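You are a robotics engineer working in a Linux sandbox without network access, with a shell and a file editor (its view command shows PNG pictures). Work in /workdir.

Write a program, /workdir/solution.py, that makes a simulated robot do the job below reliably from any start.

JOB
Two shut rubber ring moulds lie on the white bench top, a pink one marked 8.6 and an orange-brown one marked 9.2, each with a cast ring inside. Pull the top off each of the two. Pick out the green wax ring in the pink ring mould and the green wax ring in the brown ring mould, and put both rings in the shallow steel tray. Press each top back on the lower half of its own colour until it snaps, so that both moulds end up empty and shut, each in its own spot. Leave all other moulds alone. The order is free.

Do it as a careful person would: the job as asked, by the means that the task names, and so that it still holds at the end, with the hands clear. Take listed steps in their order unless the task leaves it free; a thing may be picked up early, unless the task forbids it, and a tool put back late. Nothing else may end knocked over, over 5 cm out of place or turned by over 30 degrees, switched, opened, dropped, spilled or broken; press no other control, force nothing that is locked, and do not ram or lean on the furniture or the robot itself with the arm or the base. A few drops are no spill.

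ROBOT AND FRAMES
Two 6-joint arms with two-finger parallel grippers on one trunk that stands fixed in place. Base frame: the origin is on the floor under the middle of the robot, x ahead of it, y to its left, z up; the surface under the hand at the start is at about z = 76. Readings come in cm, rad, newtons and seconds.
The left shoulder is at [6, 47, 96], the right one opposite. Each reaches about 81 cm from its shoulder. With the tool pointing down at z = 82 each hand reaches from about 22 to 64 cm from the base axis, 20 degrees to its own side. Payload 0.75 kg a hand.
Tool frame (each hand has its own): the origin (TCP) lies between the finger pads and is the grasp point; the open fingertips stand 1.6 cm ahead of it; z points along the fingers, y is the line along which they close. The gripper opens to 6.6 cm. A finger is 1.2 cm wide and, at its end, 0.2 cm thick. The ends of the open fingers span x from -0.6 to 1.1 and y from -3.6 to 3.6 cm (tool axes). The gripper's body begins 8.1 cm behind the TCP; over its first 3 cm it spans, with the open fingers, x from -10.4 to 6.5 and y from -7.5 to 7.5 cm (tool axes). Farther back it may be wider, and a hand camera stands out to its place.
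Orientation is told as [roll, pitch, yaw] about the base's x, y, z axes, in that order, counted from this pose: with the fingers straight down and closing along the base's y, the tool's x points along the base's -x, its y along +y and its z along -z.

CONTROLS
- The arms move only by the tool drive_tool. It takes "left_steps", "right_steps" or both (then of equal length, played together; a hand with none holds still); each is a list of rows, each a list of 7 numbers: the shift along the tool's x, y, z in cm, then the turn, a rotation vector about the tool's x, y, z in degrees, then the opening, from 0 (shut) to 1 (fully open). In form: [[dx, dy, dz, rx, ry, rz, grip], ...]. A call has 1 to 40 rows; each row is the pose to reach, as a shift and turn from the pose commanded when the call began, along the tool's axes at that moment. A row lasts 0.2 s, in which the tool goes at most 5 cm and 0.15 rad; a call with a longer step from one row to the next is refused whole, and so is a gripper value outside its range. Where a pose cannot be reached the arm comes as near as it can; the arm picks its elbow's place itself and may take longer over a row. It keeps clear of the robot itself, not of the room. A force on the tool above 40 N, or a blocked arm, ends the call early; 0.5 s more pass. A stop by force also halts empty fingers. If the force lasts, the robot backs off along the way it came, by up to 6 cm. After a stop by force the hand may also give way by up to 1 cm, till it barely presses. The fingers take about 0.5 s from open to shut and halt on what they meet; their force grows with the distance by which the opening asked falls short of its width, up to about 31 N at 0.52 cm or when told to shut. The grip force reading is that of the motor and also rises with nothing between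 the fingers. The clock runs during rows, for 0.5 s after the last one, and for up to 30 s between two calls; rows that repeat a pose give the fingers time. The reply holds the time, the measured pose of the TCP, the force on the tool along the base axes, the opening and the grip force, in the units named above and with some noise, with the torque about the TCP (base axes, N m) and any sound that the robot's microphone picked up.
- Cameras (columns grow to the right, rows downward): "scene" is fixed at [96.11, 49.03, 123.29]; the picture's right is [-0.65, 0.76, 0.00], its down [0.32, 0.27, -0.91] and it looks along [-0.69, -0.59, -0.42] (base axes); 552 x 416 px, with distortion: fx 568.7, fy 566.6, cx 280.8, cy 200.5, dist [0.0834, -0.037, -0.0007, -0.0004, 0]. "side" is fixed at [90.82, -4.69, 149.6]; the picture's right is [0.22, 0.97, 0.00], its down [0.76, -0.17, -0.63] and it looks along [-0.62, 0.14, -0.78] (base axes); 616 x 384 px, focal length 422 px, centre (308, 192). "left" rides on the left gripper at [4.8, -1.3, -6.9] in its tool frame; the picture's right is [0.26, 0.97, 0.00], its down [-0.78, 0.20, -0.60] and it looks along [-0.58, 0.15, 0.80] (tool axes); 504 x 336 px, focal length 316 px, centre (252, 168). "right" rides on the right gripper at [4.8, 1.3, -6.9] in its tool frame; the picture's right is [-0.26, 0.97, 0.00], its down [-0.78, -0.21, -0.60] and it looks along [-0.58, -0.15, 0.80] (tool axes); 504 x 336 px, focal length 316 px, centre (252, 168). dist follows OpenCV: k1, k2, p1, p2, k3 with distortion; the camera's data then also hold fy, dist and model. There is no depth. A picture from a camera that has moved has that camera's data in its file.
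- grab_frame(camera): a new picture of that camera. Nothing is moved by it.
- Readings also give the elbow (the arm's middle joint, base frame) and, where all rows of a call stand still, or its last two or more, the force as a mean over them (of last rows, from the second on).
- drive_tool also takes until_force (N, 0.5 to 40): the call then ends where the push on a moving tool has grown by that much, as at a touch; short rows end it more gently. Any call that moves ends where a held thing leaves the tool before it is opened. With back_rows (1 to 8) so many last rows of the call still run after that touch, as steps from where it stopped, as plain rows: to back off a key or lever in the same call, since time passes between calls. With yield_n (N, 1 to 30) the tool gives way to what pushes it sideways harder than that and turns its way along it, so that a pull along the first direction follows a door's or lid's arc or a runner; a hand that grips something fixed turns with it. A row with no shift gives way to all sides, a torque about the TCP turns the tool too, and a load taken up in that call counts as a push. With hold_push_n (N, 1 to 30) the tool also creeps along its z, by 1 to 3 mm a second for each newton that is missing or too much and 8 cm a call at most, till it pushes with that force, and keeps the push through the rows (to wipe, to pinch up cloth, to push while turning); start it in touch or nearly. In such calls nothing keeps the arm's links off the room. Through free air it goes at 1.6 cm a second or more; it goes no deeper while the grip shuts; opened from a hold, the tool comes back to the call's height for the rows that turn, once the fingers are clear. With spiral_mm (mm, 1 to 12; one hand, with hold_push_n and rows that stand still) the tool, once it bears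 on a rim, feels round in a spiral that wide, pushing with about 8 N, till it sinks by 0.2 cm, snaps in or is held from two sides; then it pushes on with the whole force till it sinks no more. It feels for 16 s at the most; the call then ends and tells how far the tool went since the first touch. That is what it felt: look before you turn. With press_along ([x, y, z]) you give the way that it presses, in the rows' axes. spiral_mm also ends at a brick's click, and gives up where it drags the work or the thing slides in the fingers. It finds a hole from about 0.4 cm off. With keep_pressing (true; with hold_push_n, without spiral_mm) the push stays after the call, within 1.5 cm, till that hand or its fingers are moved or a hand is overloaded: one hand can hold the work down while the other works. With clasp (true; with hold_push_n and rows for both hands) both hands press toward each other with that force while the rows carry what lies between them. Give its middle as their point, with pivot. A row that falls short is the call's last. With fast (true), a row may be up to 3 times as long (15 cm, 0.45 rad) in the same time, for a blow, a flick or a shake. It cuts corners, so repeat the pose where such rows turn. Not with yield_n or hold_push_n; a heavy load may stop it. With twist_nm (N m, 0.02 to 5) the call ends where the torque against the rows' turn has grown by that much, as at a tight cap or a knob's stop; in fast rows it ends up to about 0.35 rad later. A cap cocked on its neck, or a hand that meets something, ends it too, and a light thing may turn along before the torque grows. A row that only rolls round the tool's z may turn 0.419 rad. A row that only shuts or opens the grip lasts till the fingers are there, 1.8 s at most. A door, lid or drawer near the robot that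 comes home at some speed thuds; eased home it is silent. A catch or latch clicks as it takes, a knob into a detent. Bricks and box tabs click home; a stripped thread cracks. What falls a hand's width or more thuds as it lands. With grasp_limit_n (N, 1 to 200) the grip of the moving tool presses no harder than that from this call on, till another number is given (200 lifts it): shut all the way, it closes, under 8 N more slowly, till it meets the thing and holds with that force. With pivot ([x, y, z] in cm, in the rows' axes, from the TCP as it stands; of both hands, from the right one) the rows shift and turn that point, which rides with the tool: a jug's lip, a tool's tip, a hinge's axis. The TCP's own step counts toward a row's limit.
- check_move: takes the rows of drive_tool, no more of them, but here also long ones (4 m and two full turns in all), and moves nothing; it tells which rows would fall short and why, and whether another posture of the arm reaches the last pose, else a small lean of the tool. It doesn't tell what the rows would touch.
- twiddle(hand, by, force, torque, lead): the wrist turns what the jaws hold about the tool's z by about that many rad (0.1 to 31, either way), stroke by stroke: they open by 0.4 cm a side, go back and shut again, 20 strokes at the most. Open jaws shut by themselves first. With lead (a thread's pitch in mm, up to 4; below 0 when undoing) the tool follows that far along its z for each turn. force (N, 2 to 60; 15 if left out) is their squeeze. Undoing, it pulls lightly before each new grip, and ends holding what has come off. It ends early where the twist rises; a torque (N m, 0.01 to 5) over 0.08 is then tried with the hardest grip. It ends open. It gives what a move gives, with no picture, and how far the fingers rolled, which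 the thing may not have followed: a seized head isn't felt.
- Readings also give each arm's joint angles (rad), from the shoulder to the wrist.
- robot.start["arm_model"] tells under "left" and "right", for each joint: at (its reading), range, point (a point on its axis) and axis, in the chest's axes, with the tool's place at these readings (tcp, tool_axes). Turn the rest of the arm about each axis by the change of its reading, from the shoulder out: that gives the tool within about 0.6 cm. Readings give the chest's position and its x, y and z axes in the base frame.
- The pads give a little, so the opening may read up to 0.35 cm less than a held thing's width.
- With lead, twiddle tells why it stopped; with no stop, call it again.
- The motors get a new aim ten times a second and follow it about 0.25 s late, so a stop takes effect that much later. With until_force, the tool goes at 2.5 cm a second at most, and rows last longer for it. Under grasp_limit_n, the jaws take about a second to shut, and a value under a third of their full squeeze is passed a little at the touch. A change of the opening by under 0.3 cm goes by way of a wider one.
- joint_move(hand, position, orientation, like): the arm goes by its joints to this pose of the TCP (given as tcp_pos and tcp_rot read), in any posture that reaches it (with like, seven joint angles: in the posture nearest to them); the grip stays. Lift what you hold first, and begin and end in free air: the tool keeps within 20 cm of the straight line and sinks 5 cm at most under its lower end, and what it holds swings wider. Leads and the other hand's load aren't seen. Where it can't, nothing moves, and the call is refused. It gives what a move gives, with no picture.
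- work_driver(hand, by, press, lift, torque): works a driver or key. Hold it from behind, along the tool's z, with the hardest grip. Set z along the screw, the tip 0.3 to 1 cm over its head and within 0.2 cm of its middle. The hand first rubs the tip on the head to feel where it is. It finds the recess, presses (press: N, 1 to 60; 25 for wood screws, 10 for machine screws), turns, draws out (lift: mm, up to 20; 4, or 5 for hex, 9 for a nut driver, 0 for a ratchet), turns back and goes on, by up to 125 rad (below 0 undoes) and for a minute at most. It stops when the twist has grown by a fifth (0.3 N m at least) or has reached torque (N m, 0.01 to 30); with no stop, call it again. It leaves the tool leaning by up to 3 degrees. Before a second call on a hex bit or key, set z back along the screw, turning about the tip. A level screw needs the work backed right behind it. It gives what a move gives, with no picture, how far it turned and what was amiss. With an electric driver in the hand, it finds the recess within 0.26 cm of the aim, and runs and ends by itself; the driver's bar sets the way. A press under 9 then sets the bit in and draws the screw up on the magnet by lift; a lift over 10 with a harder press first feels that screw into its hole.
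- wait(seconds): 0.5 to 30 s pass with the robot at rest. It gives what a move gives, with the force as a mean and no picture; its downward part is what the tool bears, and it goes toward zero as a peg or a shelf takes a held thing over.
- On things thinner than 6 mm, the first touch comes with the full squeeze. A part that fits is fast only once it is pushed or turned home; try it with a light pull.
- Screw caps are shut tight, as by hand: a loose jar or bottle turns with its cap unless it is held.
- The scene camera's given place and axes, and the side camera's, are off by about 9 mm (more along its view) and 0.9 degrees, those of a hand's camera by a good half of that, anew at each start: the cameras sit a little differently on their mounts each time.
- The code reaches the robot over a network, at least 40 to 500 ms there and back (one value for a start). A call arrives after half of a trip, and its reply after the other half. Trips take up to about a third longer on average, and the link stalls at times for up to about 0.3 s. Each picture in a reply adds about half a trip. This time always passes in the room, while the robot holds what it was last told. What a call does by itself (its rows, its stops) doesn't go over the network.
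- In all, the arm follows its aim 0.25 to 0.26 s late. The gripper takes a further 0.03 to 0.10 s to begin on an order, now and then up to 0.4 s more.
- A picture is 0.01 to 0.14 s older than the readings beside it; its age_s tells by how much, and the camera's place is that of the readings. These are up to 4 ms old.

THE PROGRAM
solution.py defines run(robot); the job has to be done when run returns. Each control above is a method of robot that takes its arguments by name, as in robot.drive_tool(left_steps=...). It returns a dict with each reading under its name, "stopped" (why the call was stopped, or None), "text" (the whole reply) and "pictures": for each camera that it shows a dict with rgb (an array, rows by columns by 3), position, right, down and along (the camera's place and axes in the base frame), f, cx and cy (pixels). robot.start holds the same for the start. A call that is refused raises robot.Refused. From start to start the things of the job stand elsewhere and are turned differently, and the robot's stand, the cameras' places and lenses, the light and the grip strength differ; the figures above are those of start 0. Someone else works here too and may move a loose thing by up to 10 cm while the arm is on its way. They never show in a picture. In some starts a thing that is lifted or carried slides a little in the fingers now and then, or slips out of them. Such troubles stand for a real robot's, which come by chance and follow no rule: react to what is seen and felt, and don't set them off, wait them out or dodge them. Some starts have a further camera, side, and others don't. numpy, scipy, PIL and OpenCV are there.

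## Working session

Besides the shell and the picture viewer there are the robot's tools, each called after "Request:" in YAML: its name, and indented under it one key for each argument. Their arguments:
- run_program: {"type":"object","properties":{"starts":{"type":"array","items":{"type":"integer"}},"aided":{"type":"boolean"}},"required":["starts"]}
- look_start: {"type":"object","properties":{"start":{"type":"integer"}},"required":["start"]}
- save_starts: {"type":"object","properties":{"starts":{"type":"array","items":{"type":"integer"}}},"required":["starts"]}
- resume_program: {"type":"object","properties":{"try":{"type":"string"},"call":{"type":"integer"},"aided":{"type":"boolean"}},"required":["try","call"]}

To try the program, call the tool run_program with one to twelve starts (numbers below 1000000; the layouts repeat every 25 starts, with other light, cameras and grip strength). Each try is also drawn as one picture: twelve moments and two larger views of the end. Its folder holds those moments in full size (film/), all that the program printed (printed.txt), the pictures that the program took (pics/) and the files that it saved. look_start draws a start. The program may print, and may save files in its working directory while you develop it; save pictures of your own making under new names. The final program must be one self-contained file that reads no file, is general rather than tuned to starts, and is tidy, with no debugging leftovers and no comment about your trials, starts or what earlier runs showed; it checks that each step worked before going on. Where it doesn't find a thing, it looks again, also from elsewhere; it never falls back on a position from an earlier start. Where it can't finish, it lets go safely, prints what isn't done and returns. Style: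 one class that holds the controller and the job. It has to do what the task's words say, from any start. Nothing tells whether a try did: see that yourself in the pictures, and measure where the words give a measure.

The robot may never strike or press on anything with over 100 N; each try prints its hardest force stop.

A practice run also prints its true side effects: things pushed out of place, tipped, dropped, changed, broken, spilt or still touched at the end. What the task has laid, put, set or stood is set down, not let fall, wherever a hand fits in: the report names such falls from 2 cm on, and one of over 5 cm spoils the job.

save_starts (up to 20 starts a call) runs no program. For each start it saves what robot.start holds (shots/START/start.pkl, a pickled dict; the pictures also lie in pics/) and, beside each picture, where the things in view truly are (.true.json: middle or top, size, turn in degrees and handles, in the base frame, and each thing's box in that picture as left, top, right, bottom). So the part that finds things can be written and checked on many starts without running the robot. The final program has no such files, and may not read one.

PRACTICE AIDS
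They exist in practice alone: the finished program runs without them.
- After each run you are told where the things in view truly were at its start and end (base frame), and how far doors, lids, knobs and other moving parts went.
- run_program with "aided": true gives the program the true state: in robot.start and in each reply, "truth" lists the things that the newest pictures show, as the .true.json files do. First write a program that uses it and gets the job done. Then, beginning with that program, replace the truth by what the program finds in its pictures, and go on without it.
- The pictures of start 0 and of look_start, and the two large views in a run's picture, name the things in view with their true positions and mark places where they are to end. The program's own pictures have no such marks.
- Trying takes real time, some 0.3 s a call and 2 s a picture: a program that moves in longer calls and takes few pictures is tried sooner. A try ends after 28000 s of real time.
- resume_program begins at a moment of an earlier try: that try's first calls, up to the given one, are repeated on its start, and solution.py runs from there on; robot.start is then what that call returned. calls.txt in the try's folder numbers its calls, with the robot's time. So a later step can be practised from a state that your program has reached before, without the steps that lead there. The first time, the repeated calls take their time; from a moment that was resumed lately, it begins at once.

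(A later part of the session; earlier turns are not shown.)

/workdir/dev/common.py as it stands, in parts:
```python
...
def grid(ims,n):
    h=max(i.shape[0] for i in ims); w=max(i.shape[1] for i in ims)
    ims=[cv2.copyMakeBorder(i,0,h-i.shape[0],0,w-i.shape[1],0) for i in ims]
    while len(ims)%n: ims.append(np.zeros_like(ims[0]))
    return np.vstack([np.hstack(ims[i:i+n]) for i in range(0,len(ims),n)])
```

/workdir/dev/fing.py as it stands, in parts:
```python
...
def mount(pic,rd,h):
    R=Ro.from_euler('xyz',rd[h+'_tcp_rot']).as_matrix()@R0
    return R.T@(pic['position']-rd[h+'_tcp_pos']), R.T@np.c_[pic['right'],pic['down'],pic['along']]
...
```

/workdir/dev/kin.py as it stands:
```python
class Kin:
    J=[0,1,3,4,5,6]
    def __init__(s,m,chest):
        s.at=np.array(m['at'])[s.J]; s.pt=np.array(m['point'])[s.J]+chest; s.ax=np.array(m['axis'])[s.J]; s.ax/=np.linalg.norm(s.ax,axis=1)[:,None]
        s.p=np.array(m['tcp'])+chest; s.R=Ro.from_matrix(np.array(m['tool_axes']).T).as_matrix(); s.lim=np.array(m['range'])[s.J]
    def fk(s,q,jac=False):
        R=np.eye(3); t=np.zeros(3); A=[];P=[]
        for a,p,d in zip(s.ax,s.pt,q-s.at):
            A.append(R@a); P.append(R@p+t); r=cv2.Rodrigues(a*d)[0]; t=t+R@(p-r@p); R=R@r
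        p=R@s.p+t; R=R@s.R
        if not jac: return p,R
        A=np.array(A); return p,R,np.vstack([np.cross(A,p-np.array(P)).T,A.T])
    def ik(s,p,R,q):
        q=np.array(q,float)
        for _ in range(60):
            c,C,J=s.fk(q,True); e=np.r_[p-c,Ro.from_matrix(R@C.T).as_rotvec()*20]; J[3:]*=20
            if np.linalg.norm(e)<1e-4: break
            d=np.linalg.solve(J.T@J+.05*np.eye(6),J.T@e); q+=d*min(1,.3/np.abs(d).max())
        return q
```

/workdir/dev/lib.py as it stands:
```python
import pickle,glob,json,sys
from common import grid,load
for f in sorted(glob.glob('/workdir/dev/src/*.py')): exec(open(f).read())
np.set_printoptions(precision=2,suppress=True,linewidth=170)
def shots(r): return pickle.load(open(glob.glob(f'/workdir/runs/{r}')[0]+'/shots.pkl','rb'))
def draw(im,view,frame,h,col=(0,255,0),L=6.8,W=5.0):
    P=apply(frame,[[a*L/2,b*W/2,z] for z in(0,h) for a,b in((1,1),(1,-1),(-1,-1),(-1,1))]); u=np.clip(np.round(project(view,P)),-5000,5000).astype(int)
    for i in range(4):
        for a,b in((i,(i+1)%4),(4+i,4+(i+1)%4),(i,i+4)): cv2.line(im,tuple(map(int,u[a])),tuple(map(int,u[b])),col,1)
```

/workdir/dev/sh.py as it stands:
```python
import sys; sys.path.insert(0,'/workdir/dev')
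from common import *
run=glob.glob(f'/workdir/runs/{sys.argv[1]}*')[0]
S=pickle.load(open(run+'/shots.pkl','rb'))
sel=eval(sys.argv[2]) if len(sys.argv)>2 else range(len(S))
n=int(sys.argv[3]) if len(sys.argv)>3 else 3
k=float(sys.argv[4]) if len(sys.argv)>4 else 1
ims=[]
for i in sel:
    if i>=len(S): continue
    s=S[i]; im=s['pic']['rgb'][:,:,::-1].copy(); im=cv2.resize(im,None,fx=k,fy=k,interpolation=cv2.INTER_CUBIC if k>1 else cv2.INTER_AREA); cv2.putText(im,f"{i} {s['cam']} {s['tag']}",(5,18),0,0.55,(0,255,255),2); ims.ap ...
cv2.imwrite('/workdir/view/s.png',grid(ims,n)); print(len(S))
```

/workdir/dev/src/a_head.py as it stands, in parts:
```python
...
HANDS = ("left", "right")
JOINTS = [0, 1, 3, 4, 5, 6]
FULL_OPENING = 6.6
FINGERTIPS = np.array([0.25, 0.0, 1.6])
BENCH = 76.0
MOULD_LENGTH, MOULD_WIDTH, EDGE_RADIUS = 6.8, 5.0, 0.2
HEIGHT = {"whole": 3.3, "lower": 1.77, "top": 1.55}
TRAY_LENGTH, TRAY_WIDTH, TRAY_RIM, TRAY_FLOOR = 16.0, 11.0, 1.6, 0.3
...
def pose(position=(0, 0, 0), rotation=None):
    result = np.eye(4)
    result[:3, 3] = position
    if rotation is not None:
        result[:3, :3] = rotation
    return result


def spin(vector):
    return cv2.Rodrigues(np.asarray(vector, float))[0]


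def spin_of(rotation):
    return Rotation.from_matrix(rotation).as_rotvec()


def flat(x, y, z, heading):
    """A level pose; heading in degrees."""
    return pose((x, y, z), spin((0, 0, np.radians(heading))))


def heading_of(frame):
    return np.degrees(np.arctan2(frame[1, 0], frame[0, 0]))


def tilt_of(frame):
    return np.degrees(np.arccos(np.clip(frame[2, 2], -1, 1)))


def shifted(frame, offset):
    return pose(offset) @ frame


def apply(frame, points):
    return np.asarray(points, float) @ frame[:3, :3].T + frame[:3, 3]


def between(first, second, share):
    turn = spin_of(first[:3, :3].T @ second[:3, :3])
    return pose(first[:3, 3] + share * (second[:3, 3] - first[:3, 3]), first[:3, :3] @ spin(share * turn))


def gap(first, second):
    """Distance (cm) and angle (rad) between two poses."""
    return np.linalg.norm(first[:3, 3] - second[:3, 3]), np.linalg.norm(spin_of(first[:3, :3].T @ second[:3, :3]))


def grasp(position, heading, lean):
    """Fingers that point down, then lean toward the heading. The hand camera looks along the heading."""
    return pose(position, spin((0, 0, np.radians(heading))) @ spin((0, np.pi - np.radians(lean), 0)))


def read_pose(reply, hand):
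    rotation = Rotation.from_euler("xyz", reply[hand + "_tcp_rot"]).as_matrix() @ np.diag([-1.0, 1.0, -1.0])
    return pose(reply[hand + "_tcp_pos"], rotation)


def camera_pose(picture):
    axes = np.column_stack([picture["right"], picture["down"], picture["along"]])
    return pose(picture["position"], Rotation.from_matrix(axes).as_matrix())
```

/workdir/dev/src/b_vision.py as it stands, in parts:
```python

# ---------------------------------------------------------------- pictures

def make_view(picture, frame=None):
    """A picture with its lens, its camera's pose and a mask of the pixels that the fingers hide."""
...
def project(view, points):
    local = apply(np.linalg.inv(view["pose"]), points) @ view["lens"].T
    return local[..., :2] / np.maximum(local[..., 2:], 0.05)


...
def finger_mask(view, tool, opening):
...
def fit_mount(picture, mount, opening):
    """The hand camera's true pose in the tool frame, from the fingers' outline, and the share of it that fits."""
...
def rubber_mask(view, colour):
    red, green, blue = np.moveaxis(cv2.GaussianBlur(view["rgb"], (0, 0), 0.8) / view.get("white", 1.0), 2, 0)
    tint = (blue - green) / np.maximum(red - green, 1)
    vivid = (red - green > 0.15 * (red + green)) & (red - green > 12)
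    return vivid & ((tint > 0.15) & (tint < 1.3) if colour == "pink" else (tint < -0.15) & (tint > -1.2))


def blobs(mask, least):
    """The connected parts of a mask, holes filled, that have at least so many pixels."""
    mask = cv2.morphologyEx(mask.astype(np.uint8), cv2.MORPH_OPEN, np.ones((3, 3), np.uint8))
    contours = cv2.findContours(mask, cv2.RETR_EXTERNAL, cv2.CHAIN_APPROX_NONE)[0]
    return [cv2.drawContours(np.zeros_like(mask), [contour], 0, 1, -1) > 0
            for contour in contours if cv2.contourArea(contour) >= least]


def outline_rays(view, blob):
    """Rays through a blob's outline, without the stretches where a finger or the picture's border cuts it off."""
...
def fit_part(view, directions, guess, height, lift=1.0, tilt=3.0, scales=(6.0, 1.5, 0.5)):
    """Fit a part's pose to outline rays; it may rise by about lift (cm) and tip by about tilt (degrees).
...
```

```bash
cd /workdir && python3 - <<'E'
import re
p='dev/src/a_head.py'; s=open(p).read()
s=s.replace('MOULD_LENGTH, MOULD_WIDTH, EDGE_RADIUS = 6.8, 5.0, 0.2','MOULD_LENGTH, MOULD_WIDTH, EDGE_RADIUS = 6.75, 4.95, 0.28')
s=s.replace('HEIGHT = {"whole": 3.3, "lower": 1.77, "top": 1.55}','HEIGHT = {"whole": 3.33, "lower": 1.78, "top": 1.55}')
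s=s.replace('''# ---------------------------------------------------------------- pictures''','')
s=s.rstrip()+'''


def make_arm(start, hand):
    model = start["arm_model"][hand]
    chest = pose(start["chest position"], np.transpose(start["chest axes"]))
    axes = np.array(model["axis"])[JOINTS] @ chest[:3, :3].T
    tool = pose(model["tcp"], Rotation.from_matrix(np.transpose(model["tool_axes"])).as_matrix())
    return {"at": np.array(model["at"])[JOINTS], "range": np.array(model["range"])[JOINTS],
            "points": apply(chest, model["point"])[JOINTS], "axes": axes / np.linalg.norm(axes, axis=1)[:, None],
            "hand": chest @ tool @ FINGERTIPS}


def forward(arm, joints):
    """The hand's pose at these joint angles, and its Jacobian."""
    chain, axes, points = np.eye(4), [], []
    for axis, point, angle in zip(arm["axes"], arm["points"], joints - arm["at"]):
        axes.append(chain[:3, :3] @ axis)
        points.append(apply(chain, point))
        turn = spin(axis * angle)
        chain = chain @ pose(point - turn @ point, turn)
    hand = chain @ arm["hand"]
    return hand, np.hstack([np.cross(axes, hand[:3, 3] - points), axes]).T


def inverse(arm, target, joints):
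    """The joint angles near the given ones that bring the hand closest to a pose."""
    weights = np.array([1, 1, 1, 20, 20, 20])
    for _ in range(40):
        hand, jacobian = forward(arm, joints)
        error = weights * np.r_[target[:3, 3] - hand[:3, 3], spin_of(target[:3, :3] @ hand[:3, :3].T)]
        if np.linalg.norm(error) < 1e-3:
            break
        jacobian = weights[:, None] * jacobian
        step = np.linalg.solve(jacobian.T @ jacobian + 0.1 * np.eye(6), jacobian.T @ error)
        joints = joints + step * min(1, 0.4 / np.abs(step).max())
    return joints


def bearing(arm, point):
    """The direction from the shoulder to a point, in degrees."""
    return np.degrees(np.arctan2(point[1] - arm["points"][1, 1], point[0] - arm["points"][1, 0]))


def stance(arm, hand):
    """A hand pose's heading, within half a turn of the arm's own direction, and its lean."""
    own = bearing(arm, apply(hand, (0, 0, -WRIST)))
    heading = np.degrees(np.arctan2(-hand[0, 1], hand[1, 1]))
    return np.array([own + wrap(heading - own), np.degrees(np.arctan2(-hand[2, 0], -hand[2, 2]))])


def in_reach(arm, hand):
    wrist = apply(hand, (0, 0, -WRIST))
    return (22 < np.linalg.norm(wrist - arm["points"][1]) < REACH
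            and abs(stance(arm, hand)[0] - bearing(arm, wrist)) < 155)


'''
s=s.replace('FINGERTIPS = np.array([0.25, 0.0, 1.6])','FINGERTIPS = np.array([[1, 0, 0, 0.25], [0, 1, 0, 0], [0, 0, 1, 1.6], [0, 0, 0, 1]])\nWRIST, REACH = 21.6, 58.8')
s=s.replace('''def tilt_of(frame):''','''def wrap(degrees, period=360):
    return (degrees + period / 2) % period - period / 2


def tilt_of(frame):''')
s=s.replace('''    return Rotation.from_matrix(rotation).as_rotvec()''','''    return Rotation.from_matrix(rotation).as_rotvec()''')
open(p,'w').write(s)
p='dev/src/b_vision.py'; s=open(p).read()
print(s[:200])
E
cat > dev/src/d_control.py <<'E'


# ---------------------------------------------------------------- controller and job

class Trouble(Exception):
    pass


class MouldJob:
    def __init__(self, robot):
        self.robot, self.reply, self.heard = robot, robot.start, ""
        self.arm = {hand: make_arm(robot.start, hand) for hand in HANDS}
        self.command = {hand: read_pose(robot.start, hand) for hand in HANDS}
        self.width = dict.fromkeys(HANDS, FULL_OPENING)
        self.lead = {hand: np.array([[3, 10, 5, 3, 4, 5], [-3, -28, -7, -3, -7, -4]]) / 1000 for hand in HANDS}
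        self.offsets = {hand: np.zeros(6) for hand in HANDS}
        self.mount = {hand: np.linalg.inv(self.command[hand]) @ camera_pose(robot.start["pictures"][hand])
                      for hand in HANDS}

    # ------------------------------------------------------------ moving

    def joints(self, hand):
        angles = np.array(self.reply[hand + "_joint angles"])[JOINTS]
        return inverse(self.arm[hand], read_pose(self.reply, hand) @ FINGERTIPS, angles)

    def where(self, hand):
        return forward(self.arm[hand], self.joints(hand) + self.offsets[hand])[0]

    def opening(self, hand):
        return self.reply[hand + "_opening"]

    def drive(self, hand, commands, **options):
        """Command these tool poses one after the other."""
        steps = [self.command[hand]]
        for command in commands:
            distance, angle = gap(steps[-1], command)
            count = int(max(distance / 4.8, angle / 0.145)) + 1
            steps += [between(steps[-1], command, (k + 1) / count) for k in range(count)]
        for first in range(1, len(steps), 20):
            batch = steps[first:first + 20]
            rows = [[*step[:3, 3], *np.degrees(spin_of(step[:3, :3])), self.width[hand] / FULL_OPENING]
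                    for step in np.linalg.inv(self.command[hand]) @ batch]
            self.reply = self.robot.drive_tool(**{hand + "_steps": np.array(rows).tolist()}, **options)
            self.heard += str(self.reply.get("heard") or "")
            self.command[hand] = batch[-1]
            if self.reply["stopped"]:
                self.command[hand] = read_pose(self.reply, hand)
                raise Trouble(f"the {hand} arm was stopped: {self.reply['stopped']}")

    def move(self, hand, *targets, step=3.0, free=True, hold=0):
        """Go through these hand poses in straight lines, with each joint's command ahead of it by its friction."""
        arm, offsets, lead = self.arm[hand], self.offsets[hand], self.lead[hand]
        here, commands, way = self.where(hand), [], np.zeros(6)
        joints = passed = self.joints(hand)
        ahead = inverse(arm, self.command[hand] @ FINGERTIPS, joints) - joints
        for target in targets:
            distance, angle = gap(here, target)
            count = int(max(distance / step, angle / 0.125)) + 1
            for k in range(count):
                aim = between(here, target, (k + 1) / count)
                joints = inverse(arm, aim, joints + offsets) - offsets
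                if gap(forward(arm, joints + offsets)[0], aim)[0] > 0.3:
                    raise Trouble(f"the {hand} arm cannot reach {aim[:3, 3].round()}")
                turning = np.abs(joints - passed) > 0.0015
                way, passed = np.where(turning, np.sign(joints - passed), way), np.where(turning, joints, passed)
                ahead = np.select([way > 0, way < 0], lead, ahead)
                commands.append(forward(arm, joints + ahead)[0] @ np.linalg.inv(FINGERTIPS))
            here = target
        self.drive(hand, commands + commands[-1:] * hold)
        if free:
            short = np.clip(joints - self.joints(hand), -0.012, 0.012)
            lead += 0.6 * short * np.array([way > 0, way < 0])

    def settle(self, hand, target, within=0.1, step=3.0):
        """Go to a pose in free air and correct what is left; tells whether the hand got there."""
        for _ in range(5):
            self.move(hand, target, step=step)
            if gap(self.where(hand), target)[0] < within:
                return True
        return False

    def travel(self, hand, target, height=BENCH + 9):
        """Go up, across and down, turning the wrist the way that its range allows."""
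        here = self.where(hand)
        first, last = (shifted(end, (0, 0, max(0, height - end[2, 3]))) for end in (here, target))
        middle = grasp((first[:3, 3] + last[:3, 3]) / 2, *(stance(self.arm[hand], first) + stance(self.arm[hand], last)) / 2)
        route = [first] * int(here[2, 3] < height) + [middle, last] + [target] * int(target[2, 3] < height)
        self.move(hand, *route, hold=1)

    def grip(self, hand, width, force=200):
        self.width[hand] = width
        self.drive(hand, [self.command[hand]] * 3, grasp_limit_n=force)
        return self.opening(hand)

    def park(self, hand):
        shoulder = self.arm[hand]["points"][1]
        side = np.sign(shoulder[1])
        rest = grasp((shoulder[0] + 28, shoulder[1] - 13 * side, BENCH + 16), -30 * side, 0)
        if gap(self.where(hand), rest)[0] > 2:
            self.travel(hand, rest)

    # ------------------------------------------------------------ looking

    def picture(self, camera):
        return self.robot.grab_frame(camera=camera)["pictures"][camera]

    def view(self, hand, picture=None):
        tool = self.where(hand) @ np.linalg.inv(FINGERTIPS)
        view = make_view(picture or self.picture(hand), tool @ self.mount[hand])
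        view["hidden"] = finger_mask(view, tool, self.opening(hand))
        return view
E
head -5 dev/src/b_vision.py; cat dev/t3.py | head -50; cat runs/008_start0/log.txt | cut -c1-150 | head -60; tail -40 solution.py
```

```text
# ---------------------------------------------------------------- pictures

def make_view(picture, frame=None):
    """A picture with its lens, its camera's pose and a mask of the pixels that the fi

# ---------------------------------------------------------------- pictures

def make_view(picture, frame=None):
    """A picture with its lens, its camera's pose and a mask of the pixels that the fingers hide."""
from lib import *
exec(open('kin.py').read().replace('Ro.','Rotation.'))
from scipy.optimize._numdiff import approx_derivative
D=pickle.load(open('D.pkl','rb'))
V=[]
for n,st in enumerate((0,9,13)):
    S=shots(f'008_start{st}')[8:]; am=load(st)[0]['arm_model']
    M=sorted([t for t in load(st)[1] if t['name']=='ring mould' and t['centre'][0]<50],key=lambda t:t['centre'][1])
    for i,s in enumerate(S):
        if i in(10,): continue
        h=s['cam']; k=Kin(am[h],np.array([0,0,96.])); T=read_pose(s['read'],h); q=k.ik(T[:3,3],T[:3,:3],np.array(s['read'][h+'_joint angles'])[k.J])
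        t=M[s['tag']=='pink']; c,v,d,F=D[13*n+i]
        V.append(dict(g=2*n+(h=='right'),k=k,q=q,mt=np.linalg.inv(T)@v['pose'],d=d@v['pose'][:3,:3],G=flat(*t['centre'][:2],76,t['yaw']+90),c=int(c=='brown')))
def miss(C,d,sh,full=False):
    L,W,H,rt,rb,rv=sh
    eye=C[:3,3]-(0,0,H/2); d=d@C[:3,:3].T
    n=np.cross(d[:,None],np.eye(3)); n/=np.linalg.norm(n,axis=2,keepdims=True); n*=np.sign(n@eye)[...,None]
    r=np.where(n[...,2]>0,rt,rb); r[:,2]=rv
    s=n@eye-np.abs(n)@(np.array([L,W,H])/2)+r*(np.abs(n).sum(2)-1)
    if full:
        k=s.argmax(1); nn=n[np.arange(len(k)),k]; P=np.sign(nn)*np.array([L,W,H])/2; o=[]
        for kk,p,dd in zip(k,P,d):
            m=np.arange(3)!=kk; t=(p-eye)[m]@dd[m]/(dd[m]@dd[m]); o.append((eye+t*dd)[kk])
        return s.max(1),k,np.sign(nn).astype(int),np.array(o)
    return s.max(1)*316/np.linalg.norm(eye)
N=12+6*12
def cam(z,i):
    v=V[i]; x=z[12+12*v['g']:24+12*v['g']]
    return np.linalg.inv(v['G'])@pose(*v['k'].fk(v['q']+x[:6]+z[N+6*i:N+6*i+6]))@v['mt']@pose((0,0,10))@pose(x[6:9],spin(x[9:]))@pose((0,0,-10))
sg=np.radians([.1,.1,.1,.3,.3,.3])
def f(z,sc):
    o=[miss(cam(z,i),v['d'],z[6*v['c']:6*v['c']+6])/sc for i,v in enumerate(V)]; o=np.concatenate(o)
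    return np.r_[.3*np.sign(o)*np.sqrt(np.log1p(o*o)),(z[:12]-z0[:12])/.15,z[12:N]/np.tile([.05]*6+[.04,.04,.06,.004,.004,.003],6),z[N:]/np.tile(sg,len(V))]
z0=np.r_[[6.8,5,3.3,.2,.2,.2]*2,np.zeros(72+6*len(V))]; sp=[]
for i,v in enumerate(V):
    r=np.zeros((len(v['d']),len(z0)),bool); r[:,6*v['c']:6*v['c']+6]=1; r[:,12+12*v['g']:24+12*v['g']]=1; r[:,N+6*i:N+6*i+6]=1; sp.append(r)
sp=np.vstack(sp+[np.eye(len(z0),dtype=bool)]); z=z0.copy()
for sc in(30,8,2,.5):
  for it in range(12):
    J=approx_derivative(f,z,sparsity=sp,method='2-point',args=(sc,)); z=z-.6*np.linalg.solve((J.T@J).toarray(),J.T@f(z,sc))
print(np.round(z[:12],3).reshape(2,6).tolist()); print(z[12:N].reshape(6,12)*([57.3]*6+[1]*3+[57.3]*3)); print('nuis',np.degrees(z[N:].reshape(-1,6)).std(0))
im=np.full((900,1600,3),255,np.uint8); keys={}
for i,v in enumerate(V):
    s,k,sn,t=miss(cam(z,i),v['d'],z[6*v['c']:6*v['c']+6],True)
    for a,b,c,d in zip(s,k,sn,t):
        key=(int(b),)+tuple(map(int,c)); j=keys.setdefault(key,len(keys)); x0=200+400*(j%2)+800*v['c']; y0=75+150*(j//2)
        cv2.line(im,(x0-170,y0),(x0+170,y0),(0,0,0)); cv2.putText(im,str(key),(x0-170,y0-55),0,.5,(0,0,0))
        if abs(a)<.15: cv2.circle(im,(int(x0+d*50),int(y0-a*500)),1,tuple(map(int,np.random.RandomState(i).randint(0,220,3))),-1)
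cv2.imwrite('../view/a.png',im)
swing right [0.94 0.44 1.11 0.   1.6  0.94] [ 0.65  0.12  1.91 -0.    1.12 -0.05]
2.6  right p[ 35.11 -24.72  91.44] err[ 0.11  0.28 -0.56] rerr[-0.44  1.05  0.1 ] F[13.4, 11.5, -0.8] T[-0.28, 0.28, -0.01] open 6.6 gf 0.1 q[0.651, 0
swing left [0.7  0.09 1.43 0.   1.62 0.7 ] [0.6  0.08 1.95 0.   1.11 0.25]
4.4  left p[35.07 26.82 91.96] err[ 0.07 -0.18 -0.04] rerr[0.18 0.49 0.29] F[7.9, -7.3, 0.6] T[0.09, 0.29, 0.08] open 6.6 gf 0.0 q[0.606, 0.093, 0.0, 
5.8  left p[35.04 26.93 91.76] err[ 0.04 -0.07 -0.24] rerr[ 0.14  0.38 -0.11] F[8.5, -7.0, 0.5] T[0.13, 0.35, 0.02] open 1.68 gf 0.0 q[0.604, 0.093, 0
7.0  left p[35.05 26.93 91.75] err[ 0.05 -0.07 -0.25] rerr[ 0.1   0.27 -0.11] F[8.0, -5.7, 0.8] T[0.12, 0.34, 0.03] open 2.96 gf 0.0 q[0.604, 0.093, 0
8.4  left p[35.04 26.94 91.75] err[ 0.04 -0.06 -0.25] rerr[ 0.1   0.27 -0.11] F[7.2, -3.9, 0.0] T[0.0, 0.18, 0.03] open 4.59 gf 0.1 q[0.604, 0.093, 0.
9.7  left p[35.03 26.94 91.75] err[ 0.03 -0.06 -0.25] rerr[ 0.1   0.27 -0.11] F[7.8, -5.1, -0.7] T[0.02, 0.19, 0.01] open 6.56 gf 0.1 q[0.604, 0.093, 
11.0  right p[ 35.06 -24.84  91.4 ] err[ 0.06  0.16 -0.6 ] rerr[-0.22  0.71  0.11] F[8.2, 7.1, -4.4] T[0.17, -0.31, 0.0] open 1.66 gf 0.0 q[0.649, 0.1
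12.2  right p[ 35.05 -24.85  91.41] err[ 0.05  0.15 -0.59] rerr[-0.22  0.71  0.11] F[9.0, 8.1, -2.4] T[0.01, -0.15, 0.03] open 2.96 gf 0.0 q[0.649, 0.
13.5  right p[ 35.04 -24.87  91.42] err[ 0.04  0.13 -0.58] rerr[-0.22  0.71  0.11] F[9.9, 8.3, -2.4] T[-0.03, -0.15, 0.06] open 4.66 gf 0.1 q[0.648, 0
14.8  right p[ 35.02 -24.88  91.42] err[ 0.02  0.12 -0.58] rerr[-0.22  0.71  0.11] F[11.2, 7.4, -0.9] T[-0.19, 0.14, 0.03] open 6.56 gf 0.1 q[0.648, 0
16.7  left to [36. 14. 92.] err [-0.04  0.21  0.02] [ 0.4  -0.11  0.  ] F[-8.9, 11.0, -1.2] open 6.56 gf 0.1
18.2  left to [37. 14. 86.] err [ 0.1  -0.14  0.08] [ 0.23 -0.17  0.11] F[0.4, -1.5, 5.9] open 6.56 gf 0.1
19.4  left to [38.  14.  82.5] err [0.08 0.12 0.04] [-0.11  0.06  0.11] F[2.1, -3.3, 5.2] open 6.56 gf 0.1
21.5  left to [38. 12. 84.] err [0.27 0.   0.03] [ 0.18 -0.22 -0.18] F[-9.6, 12.2, 1.2] open 6.56 gf 0.0
23.8  left to [38. 14. 84.] err [ 0.02 -0.1   0.09] [ 0.11 -0.1  -0.03] F[-14.1, 11.2, 0.5] open 6.56 gf 0.0
swing left [0.73 0.64 1.38 0.18 1.32 0.67] [0.73 0.42 1.52 0.4  0.94 2.11]
27.5  left p[40.03  8.16 90.67] err[ 0.03  0.16 -1.33] rerr[ 1.4   0.99 -0.78] F[14.4, -13.1, -1.9] T[0.25, 0.22, -0.22] open 6.56 gf 0.1 q[0.73, 0.45
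28.9  left to [40.  2. 87.] err [-0.01  0.1  -0.07] [-0.04 -0.    0.3 ] F[-11.1, 13.4, 1.5] open 6.56 gf 0.0
30.2  left to [40.  1. 83.] err [ 0.09  0.04 -0.19] [ 0.5  -0.   -0.22] F[0.4, 0.1, 5.2] open 6.56 gf 0.2
32.6  left to [40. 25. 95.] err [-0.1   0.23 -0.07] [-0.61 -0.36 -0.33] F[12.9, -6.3, -1.8] open 6.56 gf 0.0
swing right [ 0.65  0.13  1.9   0.01  1.12 -0.06] [ 0.81  0.52  1.3   0.13  1.2  -0.8 ]
35.0  right p[39.92 -8.45 92.62] err[-0.08 -0.45  0.62] rerr[ 0.2  -0.28 -0.27] F[-14.5, -15.8, -3.9] T[0.22, -0.38, -0.02] open 6.56 gf 0.2 q[0.803, 
36.0  right to [40. -8. 91.] err [0.24 0.35 0.71] [ 1.   -0.79  0.04] F[-8.4, -8.3, 1.3] open 6.56 gf 0.1
37.4  right to [40. -4. 85.] err [-0.14 -0.12 -0.05] [-0.2  0.  -0.1] F[-13.2, -15.9, 2.0] open 6.56 gf 0.0
38.5  right to [40.  -2.5 82.5] err [-0.05  0.05  0.03] [-0.2   0.11 -0.08] F[-14.2, -17.4, 3.8] open 6.56 gf 0.1
40.6  right to [ 40. -10.  85.] err [0.09 0.24 0.12] [ 0.38 -0.16  0.14] F[13.2, 10.9, -9.1] open 6.56 gf 0.1
41.9  right to [40. -7. 81.] err [ 0.11 -0.03  0.06] [-0.02 -0.08 -0.18] F[-9.1, -9.4, 6.5] open 6.56 gf 0.1
43.6  right to [37. -5. 90.] err [ 0.18 -0.01  0.19] [ 0.54  0.06 -0.26] F[12.2, 10.6, -5.8] open 6.56 gf 0.1
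45.8  right to [32.  8. 85.] err [-0.08 -0.15  0.09] [ 0.29  0.09 -0.4 ] F[-4.9, -18.7, 3.7] open 6.56 gf 0.1
            q1=s.q(h); seen=qs[-1]-q1
            for j in range(6):
                if dr[j]: r=0 if dr[j]>0 else 1; L[r,j]+=.6*(seen[j]-L[r,j])
        e=s.pose(h)[0]-p; er=Ro.from_matrix(s.pose(h)[1]@R.T).as_rotvec(degrees=True)
        LOG(f"{s.last['time']:.1f} {tag or ''} {h} to {p} err {e} {er} F{s.last[h+'_force']} open {s.last[h+'_opening']} gf {s.last[h+'_gripper_force']}")
        return e
    def settle(s,h,p,R,tol=.1,n=6,**kw):
        for i in range(n):
            e=s.go(h,p,R,**kw)
            if np.linalg.norm(e)<tol: break
        return e
    def swing(s,h,p,R,g=None):
        k=s.k[h]; q0=s.q(h); best=None
        for a in(-2.5,0,2.5):
            q=q0.copy(); q[3]=0;q[4]=1.; q[5]=a; q=k.ik(np.array(p,float),R,q); q[5]=(q[5]+np.pi)%(2*np.pi)-np.pi
            if np.linalg.norm(k.fk(q)[0]-p)<.05 and (best is None or abs(q[3])<abs(best[3])): best=q
        LOG('swing',h,q0,best)
        n=int(np.abs(best-q0).max()/.1)+1
        s.play(h,[q0+(best-q0)*i/n for i in range(1,n+1)],g); s.show(h)
def run(robot):
    b=C(robot)
    M=sorted([np.array(t['centre']) for t in b.truth if t['name']=='ring mould' and t['centre'][0]<50],key=lambda c:c[1]); br,pk=[m*[1,1,0] for m in M]
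    try:
        b.swing('right',[35,-25,92],tool(40,0)); b.swing('left',[35,27,92],tool(-20,0))
        for h in('left','right'):
            for g in(.25,.45,.7,1):
                b.move(h,g=g,hold=1); b.snap(h,'fing')
        for R,d in((tool(0,0),(-4,0,92)),(tool(0,0),(-3,0,86)),(tool(0,0),(-2,0,82.5)),(tool(40,0),(-2,-2,84)),(tool(0,-15),(-2,0,84))):
            b.go('left',pk+d,R,hold=1); b.snap('left','pink')
        b.swing('left',br+[0,8,92],tool(-90,25,True))
        for R,d in((tool(-90,25,True),(0,2,87)),(tool(-90,28,True),(0,1,83))):
            b.go('left',br+d,R,hold=1); b.snap('left','brown')
        b.go('left',br+[0,25,95],tool(-90,25,True))
        b.swing('right',br+[0,-8,92],tool(90,10))
        for R,d in((tool(90,10),(0,-8,91)),(tool(90,10),(0,-4,85)),(tool(90,10),(0,-2.5,82.5)),(tool(90,45),(0,-10,85)),(tool(90,45),(0,-7,81))):
            b.go('right',br+d,R,hold=1); b.snap('right','brown')
        b.go('right',br+[-3,-5,90],tool(60,45))
        for R,d in((tool(35,45),(-8,-6,85)),):
            b.go('right',pk+d,R,hold=1); b.snap('right','pink')
    finally: b.save()
```

```bash
cd /workdir && python3 dev/sh.py 008_start13 "range(0,40)" 4 0.8
```

```text
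21
```

View /workdir/view/s.png

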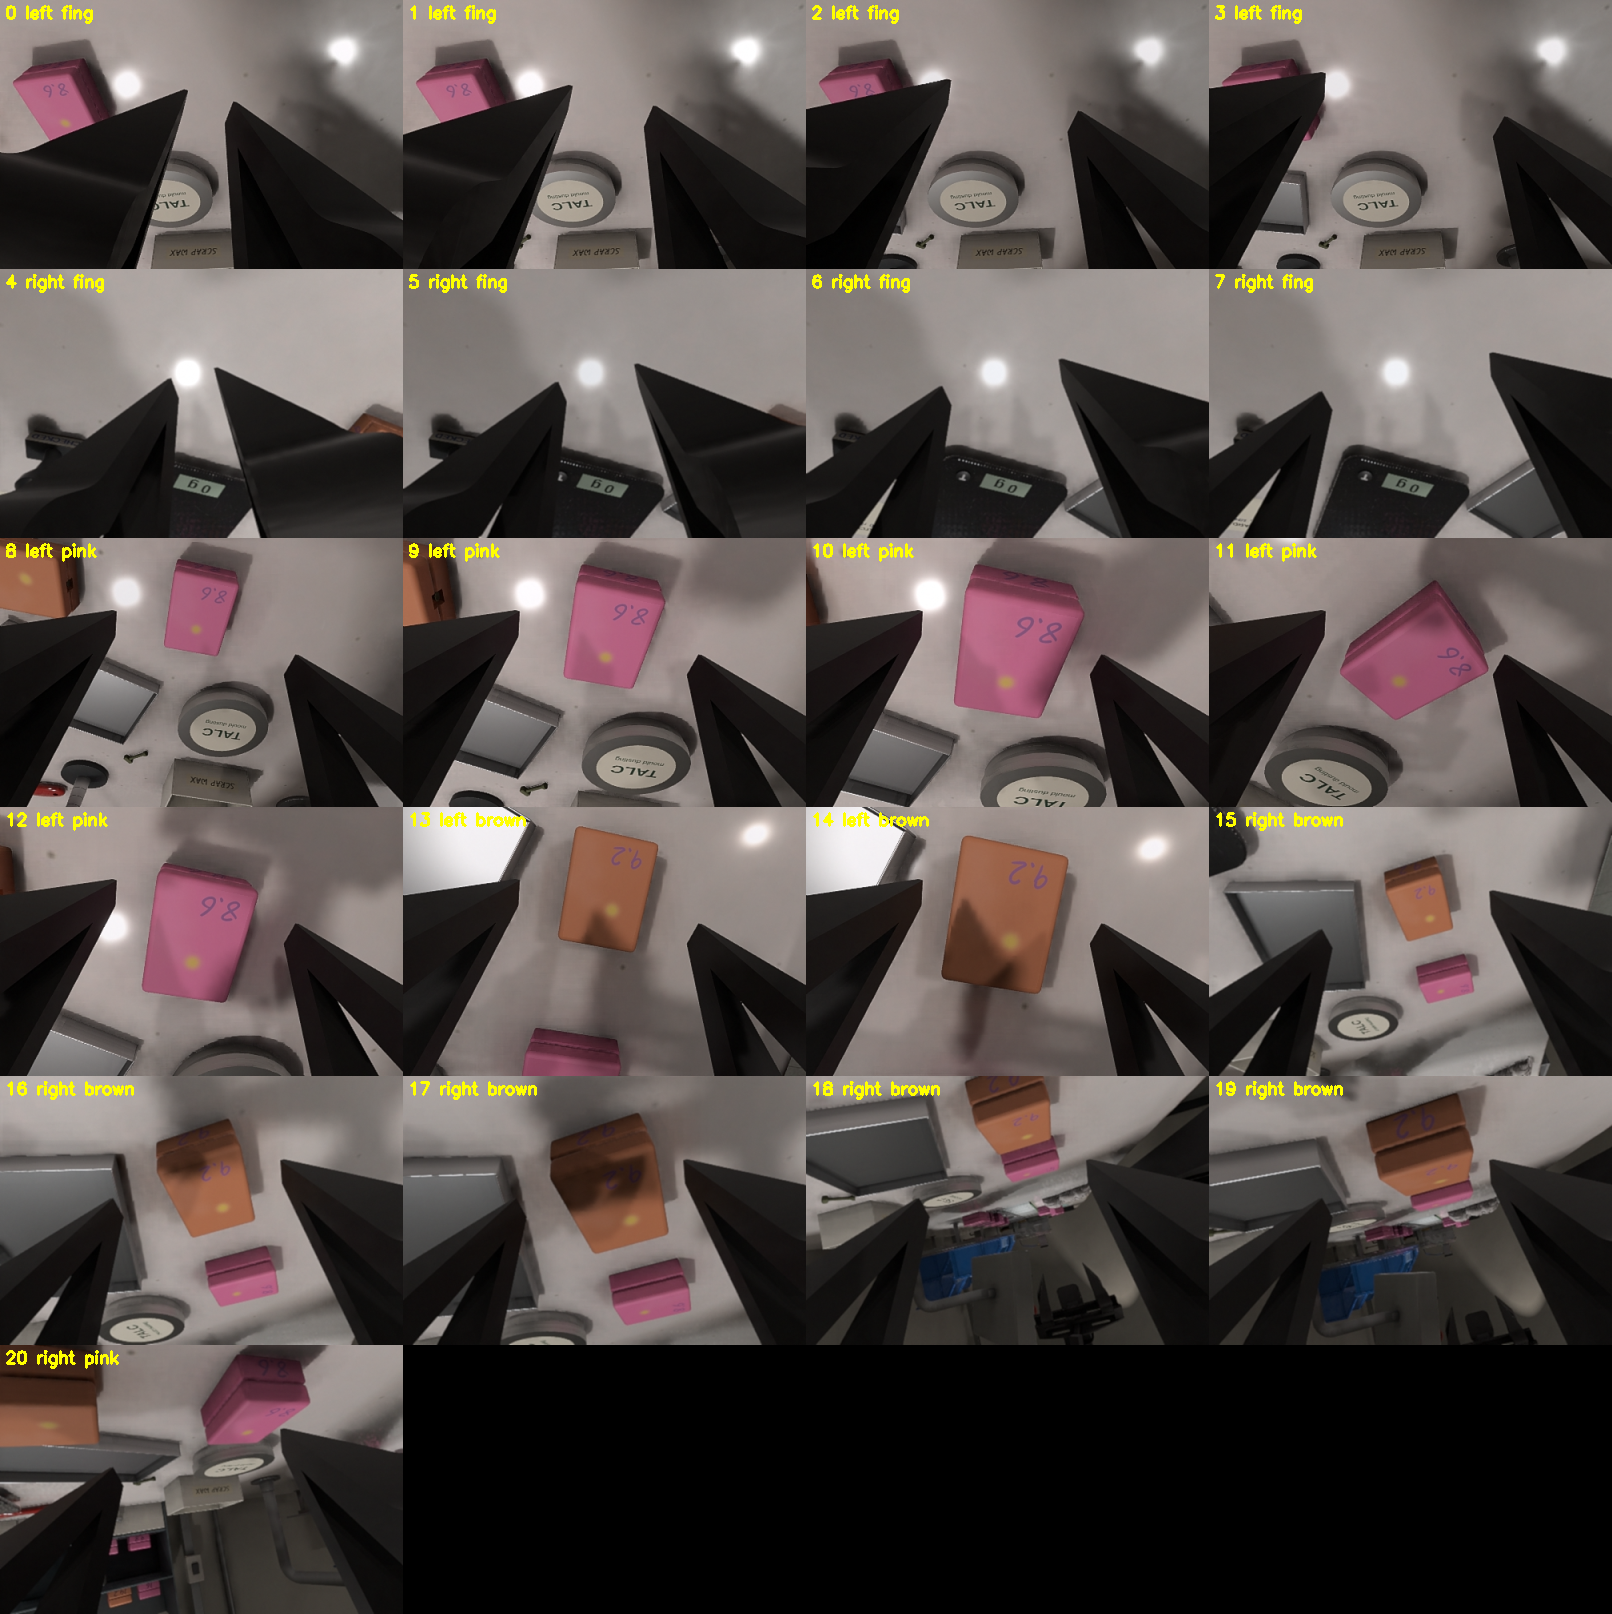

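```bash
cd /workdir && cat > dev/t5.py <<'E'
from lib import *
S=shots('007_start7')
s=S[18]; T=read_pose(s['read'],'right'); m,sh=fit_mount(s['pic'],np.linalg.inv(T)@camera_pose(s['pic']),s['read']['right_opening']); print(m[:3,3],sh)
ims=[]
for i in(18,19,20,21):
    s=S[i]; T=read_pose(s['read'],'right'); v=make_view(s['pic'],T@m); v['hidden']=finger_mask(v,T,s['read']['right_opening'])
    b=max(blobs(rubber_mask(v,'brown'),200),key=np.sum); d=outline_rays(v,b); F,e=fit_part(v,d,flat(40,0,76,90),1.78)
    print(F[:3,3],heading_of(F),tilt_of(F),np.median(abs(e)),np.mean(abs(e)<1.5))
    X,Y=np.meshgrid(np.arange(-4,4,.01),np.arange(3,-3,-.01)); u=project(v,apply(F,np.dstack([X,Y,X*0+1.78]))).astype(np.float32)
    im=cv2.remap(s['pic']['rgb'][:,:,::-1],u[...,0],u[...,1],cv2.INTER_CUBIC); im=(255*(im/255)**.7).astype(np.uint8)
    for k in range(8):
        for j in range(6): cv2.circle(im,(100*k,100*j),2,(255,255,0),-1)
    ims.append(im)
cv2.imwrite('../view/a.png',grid(ims,2))
E
cd dev && python3 t5.py
```

```text
[ 5.4   1.09 -7.91] 0.9736842105263158
[39.8  -0.41 75.98] 88.008470057668 1.4241566098136418 0.18719782037732882 0.7046632124352331
[39.88 -0.43 75.99] 88.00911365785899 1.526500794771777 0.2281884565541904 0.7465753424657534
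[39.98 -0.52 75.96] 88.16759391563735 1.1540694802356104 0.09868145293889818 0.9959349593495935
[40.22 -0.76 75.87] 86.85233597167495 1.5820635674202121 0.17867646903154588 0.7526315789473684
```

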